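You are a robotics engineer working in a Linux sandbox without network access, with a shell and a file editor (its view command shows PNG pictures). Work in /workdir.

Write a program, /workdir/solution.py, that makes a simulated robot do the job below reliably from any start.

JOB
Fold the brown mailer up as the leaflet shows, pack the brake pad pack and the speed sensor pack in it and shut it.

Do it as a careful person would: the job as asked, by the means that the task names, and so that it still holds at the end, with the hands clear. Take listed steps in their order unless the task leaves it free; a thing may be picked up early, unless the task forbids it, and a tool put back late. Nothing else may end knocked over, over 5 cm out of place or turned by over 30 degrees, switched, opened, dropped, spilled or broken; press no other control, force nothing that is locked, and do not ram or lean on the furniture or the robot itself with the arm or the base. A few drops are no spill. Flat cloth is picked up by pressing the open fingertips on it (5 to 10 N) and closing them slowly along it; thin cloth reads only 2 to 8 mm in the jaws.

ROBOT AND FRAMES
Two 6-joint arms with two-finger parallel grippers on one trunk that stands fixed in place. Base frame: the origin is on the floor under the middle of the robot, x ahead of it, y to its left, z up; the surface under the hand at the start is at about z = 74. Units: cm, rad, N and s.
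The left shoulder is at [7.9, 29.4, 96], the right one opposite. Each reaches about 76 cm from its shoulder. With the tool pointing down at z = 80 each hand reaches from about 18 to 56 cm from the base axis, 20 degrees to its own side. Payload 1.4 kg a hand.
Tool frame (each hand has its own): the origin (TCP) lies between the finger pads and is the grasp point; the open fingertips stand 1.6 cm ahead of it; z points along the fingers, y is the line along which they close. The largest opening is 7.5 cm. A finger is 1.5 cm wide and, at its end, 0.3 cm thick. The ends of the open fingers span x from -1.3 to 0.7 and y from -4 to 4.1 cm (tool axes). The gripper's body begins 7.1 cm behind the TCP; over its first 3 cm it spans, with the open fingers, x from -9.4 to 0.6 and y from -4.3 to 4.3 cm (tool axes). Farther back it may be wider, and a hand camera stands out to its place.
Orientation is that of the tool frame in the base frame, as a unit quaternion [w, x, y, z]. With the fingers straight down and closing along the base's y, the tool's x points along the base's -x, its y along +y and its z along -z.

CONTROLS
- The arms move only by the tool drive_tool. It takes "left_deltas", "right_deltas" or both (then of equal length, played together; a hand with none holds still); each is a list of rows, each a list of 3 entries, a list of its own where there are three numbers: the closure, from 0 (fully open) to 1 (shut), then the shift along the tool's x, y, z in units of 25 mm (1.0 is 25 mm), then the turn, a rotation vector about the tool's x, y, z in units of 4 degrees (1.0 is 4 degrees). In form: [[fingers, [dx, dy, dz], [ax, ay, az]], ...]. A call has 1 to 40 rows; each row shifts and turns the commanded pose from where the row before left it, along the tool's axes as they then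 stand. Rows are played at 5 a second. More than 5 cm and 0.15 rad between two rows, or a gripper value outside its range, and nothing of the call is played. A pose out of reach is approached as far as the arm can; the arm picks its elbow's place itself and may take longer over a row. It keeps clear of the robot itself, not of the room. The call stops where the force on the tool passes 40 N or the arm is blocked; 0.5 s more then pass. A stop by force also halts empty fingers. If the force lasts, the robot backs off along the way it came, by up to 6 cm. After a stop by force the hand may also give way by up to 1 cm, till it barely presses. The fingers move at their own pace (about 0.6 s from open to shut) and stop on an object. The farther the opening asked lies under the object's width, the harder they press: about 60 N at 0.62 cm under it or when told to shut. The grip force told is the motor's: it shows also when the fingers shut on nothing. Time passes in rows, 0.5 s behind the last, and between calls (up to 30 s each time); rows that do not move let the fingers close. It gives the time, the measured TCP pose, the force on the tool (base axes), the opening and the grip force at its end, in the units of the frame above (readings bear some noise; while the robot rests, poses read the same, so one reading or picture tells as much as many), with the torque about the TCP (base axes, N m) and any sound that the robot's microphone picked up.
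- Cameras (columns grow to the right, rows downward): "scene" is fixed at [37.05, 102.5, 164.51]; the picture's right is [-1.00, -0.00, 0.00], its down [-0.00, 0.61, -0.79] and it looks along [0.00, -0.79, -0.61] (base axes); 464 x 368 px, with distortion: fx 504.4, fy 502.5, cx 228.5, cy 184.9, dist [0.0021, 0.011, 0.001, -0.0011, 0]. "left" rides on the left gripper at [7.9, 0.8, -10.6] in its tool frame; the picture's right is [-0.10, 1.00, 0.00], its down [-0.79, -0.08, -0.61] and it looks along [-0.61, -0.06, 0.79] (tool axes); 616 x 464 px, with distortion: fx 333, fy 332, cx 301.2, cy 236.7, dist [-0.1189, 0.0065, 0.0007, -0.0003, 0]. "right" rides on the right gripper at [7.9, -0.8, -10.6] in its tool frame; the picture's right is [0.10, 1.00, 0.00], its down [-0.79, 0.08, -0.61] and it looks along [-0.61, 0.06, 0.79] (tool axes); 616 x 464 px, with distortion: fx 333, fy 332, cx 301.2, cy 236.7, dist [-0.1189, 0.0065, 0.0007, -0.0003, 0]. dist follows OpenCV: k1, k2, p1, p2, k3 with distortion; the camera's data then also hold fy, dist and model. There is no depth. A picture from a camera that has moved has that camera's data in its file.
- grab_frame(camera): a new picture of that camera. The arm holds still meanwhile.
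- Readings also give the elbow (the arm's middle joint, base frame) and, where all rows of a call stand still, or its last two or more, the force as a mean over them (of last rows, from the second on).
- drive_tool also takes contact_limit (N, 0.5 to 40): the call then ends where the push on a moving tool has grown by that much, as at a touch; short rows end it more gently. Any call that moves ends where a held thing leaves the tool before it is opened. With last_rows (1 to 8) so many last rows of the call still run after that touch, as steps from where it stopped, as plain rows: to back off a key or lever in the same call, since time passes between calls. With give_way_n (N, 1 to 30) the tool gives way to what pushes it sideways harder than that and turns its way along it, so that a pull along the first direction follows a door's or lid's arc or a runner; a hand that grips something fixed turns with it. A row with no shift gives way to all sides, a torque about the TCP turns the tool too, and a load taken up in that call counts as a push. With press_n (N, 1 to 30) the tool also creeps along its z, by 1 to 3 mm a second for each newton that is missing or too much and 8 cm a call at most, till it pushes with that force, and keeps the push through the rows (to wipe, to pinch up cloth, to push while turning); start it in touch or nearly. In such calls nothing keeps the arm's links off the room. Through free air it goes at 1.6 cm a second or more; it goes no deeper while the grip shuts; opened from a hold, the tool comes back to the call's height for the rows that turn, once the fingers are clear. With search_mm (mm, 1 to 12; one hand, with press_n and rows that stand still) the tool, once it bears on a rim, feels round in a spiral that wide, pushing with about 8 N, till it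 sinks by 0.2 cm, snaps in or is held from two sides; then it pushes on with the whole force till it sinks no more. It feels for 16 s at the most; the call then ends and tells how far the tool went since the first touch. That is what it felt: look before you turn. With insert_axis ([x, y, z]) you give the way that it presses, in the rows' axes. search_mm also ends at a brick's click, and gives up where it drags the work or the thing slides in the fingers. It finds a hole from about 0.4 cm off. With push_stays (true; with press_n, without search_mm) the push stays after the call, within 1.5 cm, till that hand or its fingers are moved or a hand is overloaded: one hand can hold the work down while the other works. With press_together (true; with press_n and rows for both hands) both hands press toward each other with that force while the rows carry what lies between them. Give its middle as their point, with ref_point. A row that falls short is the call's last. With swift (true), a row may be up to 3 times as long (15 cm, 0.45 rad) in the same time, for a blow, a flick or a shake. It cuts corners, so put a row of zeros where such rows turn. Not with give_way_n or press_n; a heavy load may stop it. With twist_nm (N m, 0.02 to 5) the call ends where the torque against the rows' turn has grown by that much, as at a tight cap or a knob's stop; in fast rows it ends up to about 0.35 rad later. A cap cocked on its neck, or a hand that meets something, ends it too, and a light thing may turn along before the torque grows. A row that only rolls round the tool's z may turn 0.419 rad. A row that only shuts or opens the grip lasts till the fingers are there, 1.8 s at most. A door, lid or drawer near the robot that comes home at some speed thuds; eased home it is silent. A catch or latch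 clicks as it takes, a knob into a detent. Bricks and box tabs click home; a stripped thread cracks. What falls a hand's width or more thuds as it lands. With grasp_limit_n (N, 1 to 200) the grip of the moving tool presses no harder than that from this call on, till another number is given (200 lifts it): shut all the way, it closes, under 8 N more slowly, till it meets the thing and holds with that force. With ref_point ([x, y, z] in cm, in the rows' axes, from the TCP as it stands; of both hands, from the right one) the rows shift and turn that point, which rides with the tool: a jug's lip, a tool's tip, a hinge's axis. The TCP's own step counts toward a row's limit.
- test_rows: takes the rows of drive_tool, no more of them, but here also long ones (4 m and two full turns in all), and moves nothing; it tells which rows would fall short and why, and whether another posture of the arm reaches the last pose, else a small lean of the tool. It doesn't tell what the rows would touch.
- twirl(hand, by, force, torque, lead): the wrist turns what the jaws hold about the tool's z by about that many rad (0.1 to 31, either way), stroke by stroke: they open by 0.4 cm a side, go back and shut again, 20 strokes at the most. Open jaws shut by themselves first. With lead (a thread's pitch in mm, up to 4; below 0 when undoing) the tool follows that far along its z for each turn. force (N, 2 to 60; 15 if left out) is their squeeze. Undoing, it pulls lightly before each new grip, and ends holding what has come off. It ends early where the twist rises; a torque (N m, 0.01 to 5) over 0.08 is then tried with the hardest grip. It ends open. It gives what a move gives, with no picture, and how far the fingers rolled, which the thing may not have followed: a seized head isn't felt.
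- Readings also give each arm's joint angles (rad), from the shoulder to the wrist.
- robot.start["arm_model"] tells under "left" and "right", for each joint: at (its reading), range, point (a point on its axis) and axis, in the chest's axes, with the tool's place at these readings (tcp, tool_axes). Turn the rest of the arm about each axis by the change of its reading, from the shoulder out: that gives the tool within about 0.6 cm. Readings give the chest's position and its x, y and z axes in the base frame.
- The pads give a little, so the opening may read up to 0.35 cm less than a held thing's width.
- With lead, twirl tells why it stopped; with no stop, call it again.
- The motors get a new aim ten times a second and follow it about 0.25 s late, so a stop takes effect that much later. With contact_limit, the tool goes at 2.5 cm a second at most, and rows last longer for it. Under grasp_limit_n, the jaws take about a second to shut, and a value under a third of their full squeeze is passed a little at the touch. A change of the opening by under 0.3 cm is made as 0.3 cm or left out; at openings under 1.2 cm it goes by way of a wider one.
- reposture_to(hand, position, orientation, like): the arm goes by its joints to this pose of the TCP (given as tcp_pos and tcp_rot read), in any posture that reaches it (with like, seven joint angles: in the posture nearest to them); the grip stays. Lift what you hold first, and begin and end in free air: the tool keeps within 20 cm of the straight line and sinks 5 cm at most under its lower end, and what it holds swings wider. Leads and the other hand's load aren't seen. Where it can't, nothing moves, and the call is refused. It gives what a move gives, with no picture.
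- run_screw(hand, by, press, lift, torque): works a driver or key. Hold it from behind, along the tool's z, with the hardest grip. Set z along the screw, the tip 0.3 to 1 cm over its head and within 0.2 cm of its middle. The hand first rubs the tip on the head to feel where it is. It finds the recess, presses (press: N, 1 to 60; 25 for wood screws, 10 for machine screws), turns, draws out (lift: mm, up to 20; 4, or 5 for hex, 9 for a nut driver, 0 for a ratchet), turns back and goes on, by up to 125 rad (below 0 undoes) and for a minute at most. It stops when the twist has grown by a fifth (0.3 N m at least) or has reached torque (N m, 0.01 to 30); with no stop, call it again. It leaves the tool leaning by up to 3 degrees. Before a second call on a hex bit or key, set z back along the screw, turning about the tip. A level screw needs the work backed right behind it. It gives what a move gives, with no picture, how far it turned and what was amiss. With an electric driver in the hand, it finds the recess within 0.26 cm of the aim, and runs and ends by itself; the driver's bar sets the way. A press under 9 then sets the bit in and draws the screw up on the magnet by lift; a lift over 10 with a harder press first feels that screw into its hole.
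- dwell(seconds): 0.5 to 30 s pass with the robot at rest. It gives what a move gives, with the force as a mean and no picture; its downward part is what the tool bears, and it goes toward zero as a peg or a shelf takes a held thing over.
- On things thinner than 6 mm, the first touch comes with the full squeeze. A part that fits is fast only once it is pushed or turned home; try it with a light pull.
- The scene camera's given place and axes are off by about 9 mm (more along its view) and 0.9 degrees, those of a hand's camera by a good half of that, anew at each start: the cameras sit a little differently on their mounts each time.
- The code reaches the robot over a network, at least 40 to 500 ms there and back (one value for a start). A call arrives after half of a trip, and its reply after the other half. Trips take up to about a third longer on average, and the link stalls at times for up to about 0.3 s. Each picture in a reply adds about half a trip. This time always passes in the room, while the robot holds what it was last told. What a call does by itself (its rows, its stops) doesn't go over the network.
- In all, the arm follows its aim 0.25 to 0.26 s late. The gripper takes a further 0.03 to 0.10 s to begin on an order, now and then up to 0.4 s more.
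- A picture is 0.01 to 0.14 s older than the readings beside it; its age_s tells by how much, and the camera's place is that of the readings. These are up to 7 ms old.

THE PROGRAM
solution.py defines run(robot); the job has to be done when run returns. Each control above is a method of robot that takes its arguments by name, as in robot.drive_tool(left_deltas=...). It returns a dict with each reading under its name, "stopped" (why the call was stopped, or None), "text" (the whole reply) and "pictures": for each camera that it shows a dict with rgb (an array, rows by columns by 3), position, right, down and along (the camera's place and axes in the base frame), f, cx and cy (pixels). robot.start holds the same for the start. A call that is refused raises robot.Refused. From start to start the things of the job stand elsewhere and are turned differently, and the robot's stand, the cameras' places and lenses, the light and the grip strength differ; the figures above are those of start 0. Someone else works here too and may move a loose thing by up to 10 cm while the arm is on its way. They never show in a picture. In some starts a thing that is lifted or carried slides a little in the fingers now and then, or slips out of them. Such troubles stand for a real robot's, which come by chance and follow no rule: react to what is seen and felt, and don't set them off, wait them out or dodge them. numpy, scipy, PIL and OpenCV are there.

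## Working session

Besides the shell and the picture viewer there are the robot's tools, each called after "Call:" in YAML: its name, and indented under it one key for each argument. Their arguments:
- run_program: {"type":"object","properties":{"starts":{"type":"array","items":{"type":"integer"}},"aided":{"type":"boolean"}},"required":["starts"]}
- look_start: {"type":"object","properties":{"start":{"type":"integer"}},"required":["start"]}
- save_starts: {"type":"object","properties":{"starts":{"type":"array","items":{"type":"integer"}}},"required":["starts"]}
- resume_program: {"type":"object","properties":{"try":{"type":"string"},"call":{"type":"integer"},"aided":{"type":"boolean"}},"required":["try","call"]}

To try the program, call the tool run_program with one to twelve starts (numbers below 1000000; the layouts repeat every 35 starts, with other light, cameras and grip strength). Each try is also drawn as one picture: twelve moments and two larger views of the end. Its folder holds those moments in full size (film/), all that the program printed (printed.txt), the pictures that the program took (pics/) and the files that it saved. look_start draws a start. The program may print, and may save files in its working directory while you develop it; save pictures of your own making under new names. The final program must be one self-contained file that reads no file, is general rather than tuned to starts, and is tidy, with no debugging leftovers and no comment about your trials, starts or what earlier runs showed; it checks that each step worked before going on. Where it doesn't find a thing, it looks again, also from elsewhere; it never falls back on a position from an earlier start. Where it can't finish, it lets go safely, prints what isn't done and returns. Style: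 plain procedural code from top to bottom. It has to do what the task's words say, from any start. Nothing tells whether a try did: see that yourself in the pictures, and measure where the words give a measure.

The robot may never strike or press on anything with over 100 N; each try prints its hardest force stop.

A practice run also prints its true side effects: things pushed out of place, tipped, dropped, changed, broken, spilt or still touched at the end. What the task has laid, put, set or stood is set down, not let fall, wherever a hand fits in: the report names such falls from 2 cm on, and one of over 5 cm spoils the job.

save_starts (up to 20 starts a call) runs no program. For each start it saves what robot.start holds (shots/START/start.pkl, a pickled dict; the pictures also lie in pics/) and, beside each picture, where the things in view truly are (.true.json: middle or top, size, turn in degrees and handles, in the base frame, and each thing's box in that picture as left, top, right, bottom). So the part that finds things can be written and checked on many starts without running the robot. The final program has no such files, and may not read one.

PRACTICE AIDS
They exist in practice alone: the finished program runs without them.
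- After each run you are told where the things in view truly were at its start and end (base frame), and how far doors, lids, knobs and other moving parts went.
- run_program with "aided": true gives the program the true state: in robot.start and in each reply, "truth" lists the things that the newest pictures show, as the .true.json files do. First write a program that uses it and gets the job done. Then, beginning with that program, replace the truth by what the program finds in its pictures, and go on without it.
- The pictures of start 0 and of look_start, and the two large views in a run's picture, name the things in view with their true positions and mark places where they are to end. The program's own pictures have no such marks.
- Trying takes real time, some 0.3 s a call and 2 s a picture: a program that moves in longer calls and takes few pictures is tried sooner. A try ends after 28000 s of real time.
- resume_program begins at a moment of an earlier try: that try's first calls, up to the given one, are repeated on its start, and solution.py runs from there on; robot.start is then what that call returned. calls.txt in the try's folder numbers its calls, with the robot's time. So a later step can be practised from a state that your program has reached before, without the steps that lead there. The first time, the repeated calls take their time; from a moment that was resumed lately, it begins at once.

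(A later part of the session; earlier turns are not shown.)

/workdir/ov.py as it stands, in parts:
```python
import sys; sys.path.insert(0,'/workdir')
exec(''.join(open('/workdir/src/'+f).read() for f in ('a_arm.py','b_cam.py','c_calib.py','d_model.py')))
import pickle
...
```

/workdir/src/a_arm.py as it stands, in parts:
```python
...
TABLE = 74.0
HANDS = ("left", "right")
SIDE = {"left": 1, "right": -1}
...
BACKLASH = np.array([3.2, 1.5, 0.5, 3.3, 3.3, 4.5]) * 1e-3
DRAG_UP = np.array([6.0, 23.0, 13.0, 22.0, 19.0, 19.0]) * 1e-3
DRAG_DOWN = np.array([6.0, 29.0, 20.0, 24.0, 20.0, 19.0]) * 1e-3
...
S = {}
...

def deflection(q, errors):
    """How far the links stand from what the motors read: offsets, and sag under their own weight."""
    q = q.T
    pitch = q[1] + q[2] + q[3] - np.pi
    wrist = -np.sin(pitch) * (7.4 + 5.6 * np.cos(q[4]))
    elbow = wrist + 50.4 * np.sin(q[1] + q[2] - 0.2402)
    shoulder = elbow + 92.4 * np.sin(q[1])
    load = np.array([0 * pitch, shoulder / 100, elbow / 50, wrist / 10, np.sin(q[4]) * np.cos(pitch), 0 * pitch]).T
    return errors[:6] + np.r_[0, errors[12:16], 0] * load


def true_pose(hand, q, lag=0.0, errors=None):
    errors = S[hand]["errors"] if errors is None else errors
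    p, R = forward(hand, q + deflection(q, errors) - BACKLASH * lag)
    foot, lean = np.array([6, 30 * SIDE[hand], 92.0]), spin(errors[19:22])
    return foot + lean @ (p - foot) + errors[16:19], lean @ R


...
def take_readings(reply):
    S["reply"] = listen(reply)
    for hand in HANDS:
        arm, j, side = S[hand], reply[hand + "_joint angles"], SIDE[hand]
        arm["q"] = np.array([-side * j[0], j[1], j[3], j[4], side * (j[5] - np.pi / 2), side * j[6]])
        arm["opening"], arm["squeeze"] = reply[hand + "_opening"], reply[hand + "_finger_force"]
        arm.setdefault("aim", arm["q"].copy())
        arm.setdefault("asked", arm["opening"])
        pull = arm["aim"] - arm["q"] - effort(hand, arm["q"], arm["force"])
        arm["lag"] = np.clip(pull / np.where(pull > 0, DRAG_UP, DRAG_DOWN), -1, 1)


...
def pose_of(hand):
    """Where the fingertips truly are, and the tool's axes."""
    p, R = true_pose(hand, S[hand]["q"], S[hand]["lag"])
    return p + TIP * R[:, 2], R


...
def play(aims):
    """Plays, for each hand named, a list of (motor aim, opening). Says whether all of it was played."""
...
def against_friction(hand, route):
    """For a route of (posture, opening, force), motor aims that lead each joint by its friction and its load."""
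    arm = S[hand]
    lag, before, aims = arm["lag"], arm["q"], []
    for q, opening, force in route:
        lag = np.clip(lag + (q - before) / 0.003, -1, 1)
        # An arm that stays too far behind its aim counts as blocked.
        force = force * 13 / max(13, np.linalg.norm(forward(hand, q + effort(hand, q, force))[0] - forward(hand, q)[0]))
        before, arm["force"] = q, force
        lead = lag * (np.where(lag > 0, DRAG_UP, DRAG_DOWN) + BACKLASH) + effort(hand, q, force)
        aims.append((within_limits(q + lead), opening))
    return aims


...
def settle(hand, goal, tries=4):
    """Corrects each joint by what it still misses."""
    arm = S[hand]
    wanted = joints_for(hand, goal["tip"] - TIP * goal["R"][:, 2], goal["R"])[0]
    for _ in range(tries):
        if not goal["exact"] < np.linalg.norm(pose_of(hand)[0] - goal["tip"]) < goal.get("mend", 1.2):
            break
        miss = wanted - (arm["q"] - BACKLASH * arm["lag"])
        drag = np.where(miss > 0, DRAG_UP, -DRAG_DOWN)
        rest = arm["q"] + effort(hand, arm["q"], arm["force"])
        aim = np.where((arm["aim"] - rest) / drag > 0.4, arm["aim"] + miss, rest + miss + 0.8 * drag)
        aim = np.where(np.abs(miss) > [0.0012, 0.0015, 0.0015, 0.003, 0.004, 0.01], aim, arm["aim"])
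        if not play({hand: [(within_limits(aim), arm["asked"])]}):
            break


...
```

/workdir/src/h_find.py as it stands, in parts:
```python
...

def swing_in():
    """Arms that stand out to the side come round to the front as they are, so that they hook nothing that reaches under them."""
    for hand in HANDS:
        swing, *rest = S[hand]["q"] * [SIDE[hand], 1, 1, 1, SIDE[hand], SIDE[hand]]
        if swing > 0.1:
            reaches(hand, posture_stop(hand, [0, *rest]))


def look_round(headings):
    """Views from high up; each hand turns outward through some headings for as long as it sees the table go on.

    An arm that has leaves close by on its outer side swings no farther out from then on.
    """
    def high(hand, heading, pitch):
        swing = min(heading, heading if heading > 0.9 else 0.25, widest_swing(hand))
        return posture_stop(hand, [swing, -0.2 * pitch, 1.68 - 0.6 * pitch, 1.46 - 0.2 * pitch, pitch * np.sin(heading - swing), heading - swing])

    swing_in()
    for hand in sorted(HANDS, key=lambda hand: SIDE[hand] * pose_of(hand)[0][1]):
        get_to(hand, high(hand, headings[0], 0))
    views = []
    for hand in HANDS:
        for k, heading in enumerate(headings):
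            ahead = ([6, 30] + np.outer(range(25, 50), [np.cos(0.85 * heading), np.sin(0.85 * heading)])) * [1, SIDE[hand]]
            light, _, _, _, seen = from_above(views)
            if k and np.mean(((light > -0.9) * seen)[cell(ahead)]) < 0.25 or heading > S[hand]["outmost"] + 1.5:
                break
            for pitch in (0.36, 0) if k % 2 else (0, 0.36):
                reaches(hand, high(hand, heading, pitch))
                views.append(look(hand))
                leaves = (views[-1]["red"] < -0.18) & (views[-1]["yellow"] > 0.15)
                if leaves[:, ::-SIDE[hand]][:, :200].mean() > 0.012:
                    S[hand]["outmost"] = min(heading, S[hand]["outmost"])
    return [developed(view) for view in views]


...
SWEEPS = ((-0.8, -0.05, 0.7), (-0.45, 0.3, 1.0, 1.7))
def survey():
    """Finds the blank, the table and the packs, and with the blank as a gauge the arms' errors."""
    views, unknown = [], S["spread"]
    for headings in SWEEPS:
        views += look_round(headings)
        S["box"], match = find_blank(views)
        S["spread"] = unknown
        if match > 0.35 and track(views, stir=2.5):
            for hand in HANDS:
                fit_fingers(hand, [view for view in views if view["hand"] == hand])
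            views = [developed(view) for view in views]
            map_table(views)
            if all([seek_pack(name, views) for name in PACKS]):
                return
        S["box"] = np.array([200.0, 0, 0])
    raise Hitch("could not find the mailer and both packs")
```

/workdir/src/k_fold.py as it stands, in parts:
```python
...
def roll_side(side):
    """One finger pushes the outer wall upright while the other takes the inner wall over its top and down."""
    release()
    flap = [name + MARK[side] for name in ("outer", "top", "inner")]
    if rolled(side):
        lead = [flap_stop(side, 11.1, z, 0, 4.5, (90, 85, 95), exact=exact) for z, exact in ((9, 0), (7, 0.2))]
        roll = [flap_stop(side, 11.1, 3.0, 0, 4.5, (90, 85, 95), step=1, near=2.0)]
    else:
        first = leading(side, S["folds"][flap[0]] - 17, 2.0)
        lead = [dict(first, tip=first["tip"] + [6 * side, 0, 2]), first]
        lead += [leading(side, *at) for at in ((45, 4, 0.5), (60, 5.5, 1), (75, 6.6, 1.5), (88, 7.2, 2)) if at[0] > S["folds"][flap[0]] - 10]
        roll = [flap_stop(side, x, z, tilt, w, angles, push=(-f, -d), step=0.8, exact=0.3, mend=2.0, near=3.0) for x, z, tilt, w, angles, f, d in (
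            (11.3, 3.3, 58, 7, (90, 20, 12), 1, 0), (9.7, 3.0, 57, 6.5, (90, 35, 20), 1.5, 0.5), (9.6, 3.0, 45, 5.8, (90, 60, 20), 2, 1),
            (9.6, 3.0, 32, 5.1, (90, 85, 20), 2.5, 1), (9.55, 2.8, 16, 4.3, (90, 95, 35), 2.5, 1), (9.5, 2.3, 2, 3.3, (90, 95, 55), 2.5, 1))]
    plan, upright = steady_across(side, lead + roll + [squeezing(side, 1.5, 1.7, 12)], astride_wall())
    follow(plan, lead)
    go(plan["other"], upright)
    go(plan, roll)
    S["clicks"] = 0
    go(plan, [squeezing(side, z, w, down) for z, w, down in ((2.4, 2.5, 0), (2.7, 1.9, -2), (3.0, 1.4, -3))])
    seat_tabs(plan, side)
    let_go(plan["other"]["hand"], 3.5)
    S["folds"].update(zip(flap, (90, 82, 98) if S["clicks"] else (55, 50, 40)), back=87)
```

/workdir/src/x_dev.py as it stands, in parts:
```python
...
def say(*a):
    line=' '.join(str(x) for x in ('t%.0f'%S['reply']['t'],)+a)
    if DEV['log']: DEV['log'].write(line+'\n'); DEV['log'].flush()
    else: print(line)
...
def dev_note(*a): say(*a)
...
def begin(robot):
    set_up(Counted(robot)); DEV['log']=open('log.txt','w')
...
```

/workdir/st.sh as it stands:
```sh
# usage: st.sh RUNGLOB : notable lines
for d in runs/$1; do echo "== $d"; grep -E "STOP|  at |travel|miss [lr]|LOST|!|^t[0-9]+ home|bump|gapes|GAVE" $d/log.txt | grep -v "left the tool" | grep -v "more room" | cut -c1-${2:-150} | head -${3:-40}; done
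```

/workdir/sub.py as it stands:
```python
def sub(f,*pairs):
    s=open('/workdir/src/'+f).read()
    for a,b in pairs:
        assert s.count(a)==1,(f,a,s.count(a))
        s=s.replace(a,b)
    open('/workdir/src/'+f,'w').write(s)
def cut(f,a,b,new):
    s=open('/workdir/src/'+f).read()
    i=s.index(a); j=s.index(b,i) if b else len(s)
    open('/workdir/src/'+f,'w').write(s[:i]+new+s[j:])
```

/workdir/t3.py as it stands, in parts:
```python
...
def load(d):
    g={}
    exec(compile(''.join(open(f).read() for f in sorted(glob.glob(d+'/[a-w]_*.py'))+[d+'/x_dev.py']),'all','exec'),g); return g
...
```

```bash
cd /workdir && grep -n "DRAG_" src/*.py | cut -c1-150 && python3 - <<'E'
exec(open('/workdir/sub.py').read())
cut('a_arm.py','def deflection(q, errors):','def true_pose','''def loads(q):
    """How much of the arm's own weight each joint bears; about 1 is much."""
    q = q.T
    pitch = q[1] + q[2] + q[3] - np.pi
    wrist = -np.sin(pitch) * (7.4 + 5.6 * np.cos(q[4]))
    elbow = wrist + 50.4 * np.sin(q[1] + q[2] - 0.2402)
    shoulder = elbow + 92.4 * np.sin(q[1])
    return np.array([0 * pitch, shoulder / 100, elbow / 50, wrist / 10, np.sin(q[4]) * np.cos(pitch), 0 * pitch]).T


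def deflection(q, errors):
    """How far the links stand from what the motors read: offsets, and sag under their own weight."""
    return errors[:6] + np.r_[0, errors[12:16], 0] * loads(q)


def drag(q, way):
    """How far each motor has to lead its joint for that to move some way. The shoulder's friction grows with its load."""
    return np.where(way > 0, DRAG_UP, DRAG_DOWN) * [1, 0.25 + 0.83 * abs(loads(q)[1]), 1, 1, 1, 1]


''')
sub('a_arm.py',('np.clip(pull / np.where(pull > 0, DRAG_UP, DRAG_DOWN), -1, 1)','np.clip(pull / drag(arm["q"], pull), -1, 1)'),
('lead = lag * (np.where(lag > 0, DRAG_UP, DRAG_DOWN) + BACKLASH)','lead = lag * (drag(q, lag) + BACKLASH)'),
('''        drag = np.where(miss > 0, DRAG_UP, -DRAG_DOWN)
''','''        lead = np.copysign(drag(arm["q"], miss), miss)
'''),
('''np.where((arm["aim"] - rest) / drag > 0.4, arm["aim"] + miss, rest + miss + 0.8 * drag)''','''np.where((arm["aim"] - rest) / lead > 0.4, arm["aim"] + miss, rest + miss + 0.8 * lead)'''))
cut('h_find.py','def swing_in():','def look_round','''def feel_way(hand, postures):
    """Goes through some postures in short steps, and back again if the arm meets something. Says whether it got through."""
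    arm, corners = S[hand], [S[hand]["q"], *postures]
    route = [(q, arm["asked"], np.zeros(6)) for a, b in zip(corners, postures) for q in np.linspace(a, b, int(np.abs(b - a).max() / 0.06) + 2)]
    for k, step in enumerate(route):
        if not play({hand: against_friction(hand, [step])}) or (np.abs(step[0] - arm["q"]) > [0.022, 0.022, 0.025, 0.03, 0.03, 0.04]).any():
            dev_note("felt", hand, step[0] * 100, (step[0] - arm["q"]) * 1e3)
            play({hand: against_friction(hand, route[k::-1])})
            return False
    return True


def swing_in(hand):
    """An arm that starts out to the side ducks and comes round to the front without drawing back, so that it hooks nothing."""
    for height in (16, 12, 20):
        low = S[hand]["q"] + (pose_of(hand)[0][2] - TABLE - height) / 25 * np.array([0, 0, 1, -1, 0, 0])
        if SIDE[hand] * low[0] < 0.15 or feel_way(hand, [low, low * [0, 1, 1, 1, 1, 1]]):
            return


''')
sub('h_find.py',('''    swing_in()
''',''),('''    views, unknown = [], S["spread"]
''','''    views, unknown = [], S["spread"]
    for hand in HANDS:
        swing_in(hand)
'''))
sub('k_fold.py',('''first["tip"] + [6 * side, 0, 2])''','''first["tip"] + np.array([3 * side, 0, 1]) * (1.2 if any(map(hemmed_in, HANDS)) else 2))'''))
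E
grep -n "drag\b" src/*.py | cut -c1-120; cat > exp.py <<'E'
def run(robot):
    begin(robot)
    for hand in HANDS: swing_in(hand); say('in',hand,S[hand]['q'])
    look_round(SWEEPS[0]); say([S[h]['outmost'] for h in HANDS])
E
sh mk.sh
```

```text
src/a_arm.py:24:DRAG_UP = np.array([6.0, 23.0, 13.0, 22.0, 19.0, 19.0]) * 1e-3
src/a_arm.py:25:DRAG_DOWN = np.array([6.0, 29.0, 20.0, 24.0, 20.0, 19.0]) * 1e-3
src/a_arm.py:160:        arm["lag"] = np.clip(pull / np.where(pull > 0, DRAG_UP, DRAG_DOWN), -1, 1)
src/a_arm.py:289:        lead = lag * (np.where(lag > 0, DRAG_UP, DRAG_DOWN) + BACKLASH) + effort(hand, q, force)
src/a_arm.py:346:        drag = np.where(miss > 0, DRAG_UP, -DRAG_DOWN)
src/a_arm.py:125:def drag(q, way):
src/a_arm.py:169:        arm["lag"] = np.clip(pull / drag(arm["q"], pull), -1, 1)
src/a_arm.py:298:        lead = lag * (drag(q, lag) + BACKLASH) + effort(hand, q, force)
src/a_arm.py:355:        lead = np.copysign(drag(arm["q"], miss), miss)
src/j_place.py:79:def plan_drag(poses):
src/j_place.py:98:        plan = plan_drag(poses)
```

Call:
run_program:
  starts: [78,183,218,6,24,27]
  aided: true

```text
start 78: the program ran to its end; ended at 60 s after 61 calls; force stops 0; side effects: none; picture: runs/165_start78/film.png
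truly, at the start (base frame, cm): brown mailer middle [48.6, 2.2, 74.1], turned -58.0 degrees; brake pad pack middle [48.8, 26.4, 74.8], turned 90.0 degrees; brown mailer inside top [49.0, 2.4, 74.3], turned -58.0 degrees; speed sensor pack middle [52.7, -37.0, 74.8], turned -38.0 degrees; brown mailer left inner wall middle [38.8, 18.1, 74.1], turned to 0.0 degrees (shut 90.0, open 0.0); brown mailer left wall top middle [40.5, 15.4, 74.1], turned to 0.0 degrees (shut 90.0, open 0.0)
truly, at the end (base frame, cm): brown mailer middle [48.6, 2.2, 74.1], turned -58.0 degrees; brake pad pack middle [48.8, 26.4, 74.8], turned 90.0 degrees; brown mailer inside top [49.0, 2.4, 74.3], turned -58.0 degrees; speed sensor pack middle [52.7, -37.0, 74.8], turned -38.0 degrees; brown mailer left inner wall middle [38.8, 18.1, 74.1], turned to 0.0 degrees (shut 90.0, open 0.0); brown mailer left wall top middle [40.5, 15.4, 74.1], turned to 0.0 degrees (shut 90.0, open 0.0); brown mailer left outer wall middle [42.2, 12.6, 74.1], turned to -0.0 degrees (shut 90.0, open 0.0); brown mailer left back ear middle [49.7, 16.4, 74.1], turned to 0.0 degrees (shut 90.0, open 0.0)
truly, parts that move: brown mailer left inner wall turns from 90 (shut) to 0 (open) degrees: 0 at the start, 0 to 0 on the way, 0 at the end; brown mailer left wall top turns from 90 (shut) to 0 (open) degrees: 0 at the start, 0 to 0 on the way, 0 at the end; brown mailer left outer wall turns from 90 (shut) to 0 (open) degrees: -0 at the start, -0 to -0 on the way, -0 at the end; brown mailer left back ear turns from 90 (shut) to 0 (open) degrees: 0 at the start, 0 to 0 on the way, 0 at the end; brown mailer left front ear turns from 90 (shut) to 0 (open) degrees: -0 at the start, -0 to -0 on the way, -0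 at the end; brown mailer left lid wing turns from 90 (shut) to 0 (open) degrees: 0 at the start, 0 to 0 on the way, 0 at the end; brown mailer back wall turns from 90 (shut) to 0 (open) degrees: -0 at the start, -0 to -0 on the way, -0 at the end; brown mailer front wall turns from 90 (shut) to 0 (open) degrees: 0 at the start, 0 to 0 on the way, 0 at the end

start 183: the program ran to its end; ended at 65 s after 58 calls; force stops 0; side effects: none; picture: runs/165_start183/film.png
truly, at the start (base frame, cm): brown mailer middle [48.6, 2.2, 74.1], turned -58.0 degrees; brake pad pack middle [48.8, 26.4, 74.8], turned 90.0 degrees; brown mailer inside top [49.0, 2.4, 74.3], turned -58.0 degrees; speed sensor pack middle [52.7, -37.0, 74.8], turned -38.0 degrees; folded riding shorts middle [53.8, 74.0, 76.4], turned -89.0 degrees; folded riding shorts middle [53.1, 74.3, 74.8], turned -91.0 degrees; brown mailer left inner wall middle [38.8, 18.1, 74.1], turned to 0.0 degrees (shut 90.0, open 0.0); brown mailer left wall top middle [40.5, 15.4, 74.1], turned to 0.0 degrees (shut 90.0, open 0.0)
truly, at the end (base frame, cm): brown mailer middle [48.6, 2.2, 74.1], turned -58.0 degrees; brake pad pack middle [48.8, 26.4, 74.8], turned 90.0 degrees; speed sensor pack middle [52.7, -37.0, 74.8], turned -38.0 degrees; brown mailer left inner wall middle [38.8, 18.1, 74.1], turned to 0.0 degrees (shut 90.0, open 0.0); brown mailer left wall top middle [40.5, 15.4, 74.1], turned to 0.0 degrees (shut 90.0, open 0.0); brown mailer left outer wall middle [42.2, 12.6, 74.1], turned to -0.0 degrees (shut 90.0, open 0.0); brown mailer left back ear middle [49.7, 16.4, 74.1], turned to 0.0 degrees (shut 90.0, open 0.0)
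truly, parts that move: brown mailer left inner wall turns from 90 (shut) to 0 (open) degrees: 0 at the start, 0 to 0 on the way, 0 at the end; brown mailer left wall top turns from 90 (shut) to 0 (open) degrees: 0 at the start, 0 to 0 on the way, 0 at the end; brown mailer left back ear turns from 90 (shut) to 0 (open) degrees: 0 at the start, 0 to 0 on the way, 0 at the end; brown mailer left outer wall turns from 90 (shut) to 0 (open) degrees: -0 at the start, -0 to -0 on the way, -0 at the end; brown mailer left lid wing turns from 90 (shut) to 0 (open) degrees: 0 at the start, 0 to 0 on the way, 0 at the end; brown mailer left front ear turns from 90 (shut) to 0 (open) degrees: -0 at the start, -0 to -0 on the way, -0 at the end; brown mailer back wall turns from 90 (shut) to 0 (open) degrees: -0 at the start, -0 to -0 on the way, -0 at the end; brown mailer lid turns from 90 (shut) to 0 (open) degrees: -0 at the start, -0 to -0 on the way, -0 at the end

start 218: the program ran to its end; ended at 65 s after 61 calls; force stops 0; side effects: none; picture: runs/165_start218/film.png
truly, at the start (base frame, cm): brown mailer middle [48.6, 2.2, 74.1], turned -58.0 degrees; brake pad pack middle [48.8, 26.4, 74.8], turned 90.0 degrees; brown mailer inside top [49.0, 2.4, 74.3], turned -58.0 degrees; speed sensor pack middle [52.7, -37.0, 74.8], turned -38.0 degrees; brown mailer left inner wall middle [38.8, 18.1, 74.1], turned to 0.0 degrees (shut 90.0, open 0.0); brown mailer left wall top middle [40.5, 15.4, 74.1], turned to 0.0 degrees (shut 90.0, open 0.0)
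truly, at the end (base frame, cm): brown mailer middle [48.6, 2.2, 74.1], turned -58.0 degrees; brake pad pack middle [48.8, 26.4, 74.8], turned 90.0 degrees; speed sensor pack middle [52.7, -37.0, 74.8], turned -38.0 degrees; brown mailer left inner wall middle [38.8, 18.1, 74.1], turned to 0.0 degrees (shut 90.0, open 0.0); brown mailer left wall top middle [40.5, 15.4, 74.1], turned to 0.0 degrees (shut 90.0, open 0.0); brown mailer left outer wall middle [42.2, 12.6, 74.1], turned to -0.0 degrees (shut 90.0, open 0.0); brown mailer left back ear middle [49.7, 16.4, 74.1], turned to 0.0 degrees (shut 90.0, open 0.0)
truly, parts that move: brown mailer left inner wall turns from 90 (shut) to 0 (open) degrees: 0 at the start, 0 to 0 on the way, 0 at the end; brown mailer left wall top turns from 90 (shut) to 0 (open) degrees: 0 at the start, 0 to 0 on the way, 0 at the end; brown mailer left outer wall turns from 90 (shut) to 0 (open) degrees: -0 at the start, -0 to -0 on the way, -0 at the end; brown mailer left back ear turns from 90 (shut) to 0 (open) degrees: 0 at the start, 0 to 0 on the way, 0 at the end; brown mailer left front ear turns from 90 (shut) to 0 (open) degrees: -0 at the start, -0 to -0 on the way, -0 at the end; brown mailer left lid wing turns from 90 (shut) to 0 (open) degrees: 0 at the start, 0 to 0 on the way, 0 at the end; brown mailer back wall turns from 90 (shut) to 0 (open) degrees: -0 at the start, -0 to -0 on the way, -0 at the end; brown mailer front wall turns from 90 (shut) to 0 (open) degrees: 0 at the start, 0 to 0 on the way, 0 at the end

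start 6: the program ran to its end; ended at 62 s after 58 calls; force stops 0; side effects: none; picture: runs/165_start6/film.png
truly, at the start (base frame, cm): brown mailer middle [43.7, -11.3, 74.1], turned -117.0 degrees; brake pad pack middle [55.4, 14.2, 74.8], turned -55.0 degrees; brown mailer inside top [44.1, -11.5, 74.3], turned -117.0 degrees; speed sensor pack middle [52.9, -39.2, 74.8], turned 157.0 degrees; brown mailer right inner wall middle [35.2, -27.9, 74.1], turned to 0.0 degrees (shut 90.0, open 0.0); folded riding shorts middle [48.8, 69.0, 76.4], turned -89.0 degrees; brown mailer right wall top middle [36.7, -25.1, 74.1], turned to 0.0 degrees (shut 90.0, open 0.0); folded riding shorts middle [48.1, 69.3, 74.8], turned -91.0 degrees; brown mailer right outer wall middle [38.1, -22.2, 74.1], turned to -0.0 degrees (shut 90.0, open 0.0); brown mailer right back ear middle [46.0, -25.4, 74.1], turned to 0.0 degrees (shut 90.0, open 0.0)
truly, at the end (base frame, cm): brown mailer middle [43.7, -11.3, 74.1], turned -117.0 degrees; brake pad pack middle [55.4, 14.2, 74.8], turned -55.0 degrees; brown mailer inside top [44.1, -11.5, 74.3], turned -117.0 degrees; speed sensor pack middle [52.9, -39.2, 74.8], turned 157.0 degrees; brown mailer right inner wall middle [35.2, -27.9, 74.1], turned to 0.0 degrees (shut 90.0, open 0.0); brown mailer right wall top middle [36.7, -25.1, 74.1], turned to 0.0 degrees (shut 90.0, open 0.0); brown mailer right outer wall middle [38.1, -22.2, 74.1], turned to -0.0 degrees (shut 90.0, open 0.0); brown mailer right back ear middle [46.0, -25.4, 74.1], turned to 0.0 degrees (shut 90.0, open 0.0); brown mailer right front ear middle [31.0, -17.7, 74.1], turned to -0.0 degrees (shut 90.0, open 0.0); brown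 mailer right lid wing middle [54.2, -28.3, 74.1], turned to 0.0 degrees (shut 90.0, open 0.0)
truly, parts that move: brown mailer right inner wall turns from 90 (shut) to 0 (open) degrees: 0 at the start, 0 to 0 on the way, 0 at the end; brown mailer right wall top turns from 90 (shut) to 0 (open) degrees: 0 at the start, 0 to 0 on the way, 0 at the end; brown mailer right outer wall turns from 90 (shut) to 0 (open) degrees: -0 at the start, -0 to -0 on the way, -0 at the end; brown mailer right back ear turns from 90 (shut) to 0 (open) degrees: 0 at the start, 0 to 0 on the way, 0 at the end; brown mailer left front ear turns from 90 (shut) to 0 (open) degrees: -0 at the start, -0 to -0 on the way, -0 at the end; brown mailer left inner wall turns from 90 (shut) to 0 (open) degrees: 0 at the start, 0 to 0 on the way, 0 at the end; brown mailer left wall top turns from 90 (shut) to 0 (open) degrees: 0 at the start, 0 to 0 on the way, 0 at the end; brown mailer left outer wall turns from 90 (shut) to 0 (open) degrees: -0 at the start, -0 to -0 on the way, -0 at the end

start 24: the program ran to its end; ended at 53 s after 45 calls; force stops 0; side effects: none; picture: runs/165_start24/film.png
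truly, at the start (base frame, cm): brown mailer middle [50.1, 2.2, 74.1], turned 147.0 degrees; brake pad pack middle [37.8, 26.7, 74.8], turned -13.0 degrees; brown mailer inside top [49.9, 1.9, 74.3], turned 147.0 degrees; speed sensor pack middle [39.7, -30.1, 74.8], turned -134.0 degrees; brown mailer right inner wall middle [34.5, 12.4, 74.1], turned to 0.0 degrees (shut 90.0, open 0.0); brown mailer right wall top middle [37.1, 10.7, 74.1], turned to 0.0 degrees (shut 90.0, open 0.0); brown mailer right outer wall middle [39.9, 8.9, 74.1], turned to -0.0 degrees (shut 90.0, open 0.0); brown mailer right back ear middle [35.9, 1.5, 74.1], turned to 0.0 degrees (shut 90.0, open 0.0); brown mailer right front ear middle [45.1, 15.6, 74.1], turned to -0.0 degrees (shut 90.0, open 0.0); brown mailer right lid wing middle [32.1, -6.4, 74.1], turned to 0.0 degrees (shut 90.0, open 0.0); brown mailer back wall middle [45.4, -4.9, 74.1], turned to -0.0 degrees (shut 90.0, open 0.0); brown mailer front wall middle [54.8, 9.4, 74.1], turned to 0.0 degrees (shut 90.0, open 0.0); brown mailer lid middle [40.8, -12.0, 74.1], turned to -0.0 degrees (shut 90.0, open 0.0); brown mailer tuck flap middle [36.4, -18.7, 74.1], turned to -0.0 degrees (shut 90.0, open 0.0); brown mailer left back ear middle [55.1, -11.1, 74.1], turned to 0.0 degrees (shut 90.0, open 0.0); brown mailer left outer wall middle [60.4, -4.5, 74.1], turned to -0.0 degrees (shut 90.0, open 0.0)
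truly, at the end (base frame, cm): brown mailer middle [50.1, 2.2, 74.1], turned 147.0 degrees; brake pad pack middle [37.8, 26.7, 74.8], turned -13.0 degrees; speed sensor pack middle [39.7, -30.1, 74.8], turned -134.0 degrees; brown mailer tuck flap middle [36.4, -18.7, 74.1], turned to -0.0 degrees (shut 90.0, open 0.0); brown mailer right inner wall middle [34.5, 12.4, 74.1], turned to 0.0 degrees (shut 90.0, open 0.0); brown mailer right front ear middle [45.1, 15.6, 74.1], turned to -0.0 degrees (shut 90.0, open 0.0); brown mailer left lid wing middle [49.4, -17.7, 74.1], turned to 0.0 degrees (shut 90.0, open 0.0)
truly, parts that move: brown mailer right inner wall turns from 90 (shut) to 0 (open) degrees: 0 at the start, 0 to 0 on the way, 0 at the end; brown mailer right wall top turns from 90 (shut) to 0 (open) degrees: 0 at the start, 0 to 0 on the way, 0 at the end; brown mailer right outer wall turns from 90 (shut) to 0 (open) degrees: -0 at the start, -0 to -0 on the way, -0 at the end; brown mailer right back ear turns from 90 (shut) to 0 (open) degrees: 0 at the start, 0 to 0 on the way, 0 at the end; brown mailer right front ear turns from 90 (shut) to 0 (open) degrees: -0 at the start, -0 to -0 on the way, -0 at the end; brown mailer right lid wing turns from 90 (shut) to 0 (open) degrees: 0 at the start, 0 to 0 on the way, 0 at the end; brown mailer back wall turns from 90 (shut) to 0 (open) degrees: -0 at the start, -0 to -0 on the way, -0 at the end; brown mailer front wall turns from 90 (shut) to 0 (open) degrees: 0 at the start, 0 to 0 on the way, 0 at the end

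start 27: the program ran to its end; ended at 47 s after 51 calls; force stops 0; side effects: none; picture: runs/165_start27/film.png
truly, at the start (base frame, cm): brown mailer middle [45.6, -26.8, 74.1], turned 140.0 degrees; brake pad pack middle [52.7, -5.6, 74.8], turned -168.0 degrees; brown mailer inside top [45.4, -27.2, 74.3], turned 140.0 degrees; speed sensor pack middle [14.5, -46.7, 74.8], turned -48.0 degrees; brown mailer tuck flap middle [29.5, -45.9, 74.1], turned to -0.0 degrees (shut 90.0, open 0.0); brown mailer lid middle [34.7, -39.8, 74.1], turned to -0.0 degrees (shut 90.0, open 0.0); brown mailer right lid wing middle [26.7, -33.1, 74.1], turned to 0.0 degrees (shut 90.0, open 0.0); brown mailer left lid wing middle [42.5, -46.5, 74.1], turned to 0.0 degrees (shut 90.0, open 0.0); leaflet middle [51.6, -60.0, 87.3], turned -149.0 degrees; brown mailer back wall middle [40.1, -33.4, 74.1], turned to -0.0 degrees (shut 90.0, open 0.0); brown mailer right back ear middle [31.4, -25.8, 74.1], turned to 0.0 degrees (shut 90.0, open 0.0)
truly, at the end (base frame, cm): brown mailer middle [45.6, -26.8, 74.1], turned 140.0 degrees; brake pad pack middle [52.7, -5.6, 74.8], turned -168.0 degrees; brown mailer inside top [45.4, -27.2, 74.3], turned 140.0 degrees; speed sensor pack middle [14.5, -46.7, 74.8], turned -48.0 degrees; brown mailer lid middle [34.7, -39.8, 74.1], turned to -0.0 degrees (shut 90.0, open 0.0); brown mailer right lid wing middle [26.7, -33.1, 74.1], turned to 0.0 degrees (shut 90.0, open 0.0); brown mailer tuck flap middle [29.5, -45.9, 74.1], turned to -0.0 degrees (shut 90.0, open 0.0); brown mailer back wall middle [40.1, -33.4, 74.1], turned to -0.0 degrees (shut 90.0, open 0.0); brown mailer right back ear middle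 [31.4, -25.8, 74.1], turned to 0.0 degrees (shut 90.0, open 0.0); brown mailer left lid wing middle [42.5, -46.5, 74.1], turned to 0.0 degrees (shut 90.0, open 0.0); brown mailer left back ear middle [48.9, -40.7, 74.1], turned to 0.0 degrees (shut 90.0, open 0.0); leaflet middle [51.6, -60.0, 87.3], turned -149.0 degrees; brown mailer right outer wall middle [36.3, -18.9, 74.1], turned to -0.0 degrees (shut 90.0, open 0.0); brown mailer right wall top middle [33.8, -16.8, 74.1], turned to 0.0 degrees (shut 90.0, open 0.0); brown mailer left outer wall middle [55.0, -34.8, 74.1], turned to -0.0 degrees (shut 90.0, open 0.0); brown mailer right inner wall middle [31.4, -14.8, 74.1], turned to 0.0 degrees (shut 90.0, open 0.0)
truly, parts that move: brown mailer tuck flap turns from 90 (shut) to 0 (open) degrees: -0 at the start, -0 to -0 on the way, -0 at the end; brown mailer lid turns from 90 (shut) to 0 (open) degrees: -0 at the start, -0 to -0 on the way, -0 at the end; brown mailer right lid wing turns from 90 (shut) to 0 (open) degrees: 0 at the start, 0 to 0 on the way, 0 at the end; brown mailer left lid wing turns from 90 (shut) to 0 (open) degrees: 0 at the start, 0 to 0 on the way, 0 at the end; brown mailer back wall turns from 90 (shut) to 0 (open) degrees: -0 at the start, -0 to -0 on the way, -0 at the end; brown mailer right back ear turns from 90 (shut) to 0 (open) degrees: 0 at the start, 0 to 0 on the way, 0 at the end; brown mailer left back ear turns from 90 (shut) to 0 (open) degrees: 0 at the start, 0 to 0 on the way, 0 at the end; brown mailer right outer wall turns from 90 (shut) to 0 (open) degrees: -0 at the start, -0 to -0 on the way, -0 at the end
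```

```bash
cd /workdir && ls && ls old | tail -20 && wc -l src/*.py && cat exp.py && cat exp_full.py && cat mk.sh && cat final.py
```

```text
cal0.pkl
cal10.pkl
cal_off.py
err0.pkl
err0.py
err1.py
exp.py
exp_a.py
exp_full.py
exp_lift.py
exp_palm.py
exp_probe.py
final.py
fit0.py
hs.py
hs2.py
kin.py
kp.py
last.sh
lg.sh
lib0.py
maps
mapv.py
mk.sh
mos.py
ob.py
off.py
old
ov.py
ov2.py
pics
pr.sh
runs
shots
sm.py
solution.py
src
st.sh
start0
sub.py
sv.py
t.py
t2.py
t3.py
t4.py
t5.py
t6.py
t7.py
t8.py
tips0.py
tips1.py
top.py
tr.py
trc.py
v
final_140.py
final_last.py
src_066
src_070
src_125
src_134
src_136
src_140
src_144
src_158
   368 src/a_arm.py
   140 src/d_model.py
   265 src/e_plan.py
   365 src/f_cam.py
   144 src/g_hands.py
   173 src/h_find.py
   177 src/i_packs.py
   119 src/j_place.py
   306 src/k_fold.py
   143 src/l_lid.py
   114 src/m_job.py
   133 src/x_dev.py
  2447 total
def run(robot):
    begin(robot)
    for hand in HANDS: swing_in(hand); say('in',hand,S[hand]['q'])
    look_round(SWEEPS[0]); say([S[h]['outmost'] for h in HANDS])
def run(robot):
    begin(robot); stages(0); wait(10); peek('end',('left','right'))
cd /workdir; cat src/[a-w]_*.py src/x_dev.py ${1:-exp.py} > solution.py
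import glob,re,subprocess
s=''.join(open(f).read() for f in sorted(glob.glob('/workdir/src/[a-w]_*.py')))
s=s.replace(" or S.get('verbose',0)>1","")
s=re.sub(r'(?m)^ *dev_\w+\(.*\)\n','',s)
s=re.sub(r'\n{4,}','\n\n\n',s)
assert 'dev_' not in s and 'verbose' not in s
compile(s,'solution.py','exec')
open('/workdir/solution.py','w').write(s)
open('/workdir/old/final_last.py','w').write(s)
print(len(s.split('\n')),'lines')
```

```bash
cd /workdir && sh st.sh "165_*" 200 20; grep -h felt runs/165_*/log.txt | head -40
```

```text
== runs/165_start183
== runs/165_start218
== runs/165_start24
== runs/165_start27
== runs/165_start6
== runs/165_start78
```

```bash
cd /workdir && cp -r src old/src_166 && for r in 165_start78 165_start183 165_start6; do echo == $r; cut -c1-220 runs/$r/log.txt | head -60; done
```

```text
== 165_start78
t15 in left [-0.   0.1  2.   1.1  0.  -0.6]
t30 in right [ 0.   0.4  1.6  1.2 -0.   0.6]
t60 [2.0, 0.7]
== 165_start183
t15 in left [-0.   0.4  1.6  1.1  0.  -0.6]
t31 in right [0.  0.4 1.6 1.1 0.  0.6]
t64 [2.0, 0.7]
== 165_start6
t11 in left [-0.   0.1  1.9  1.1  0.  -0.4]
t30 in right [ 0.   0.4  1.6  1.1 -0.   0.8]
t62 [2.0, 0.7]
```

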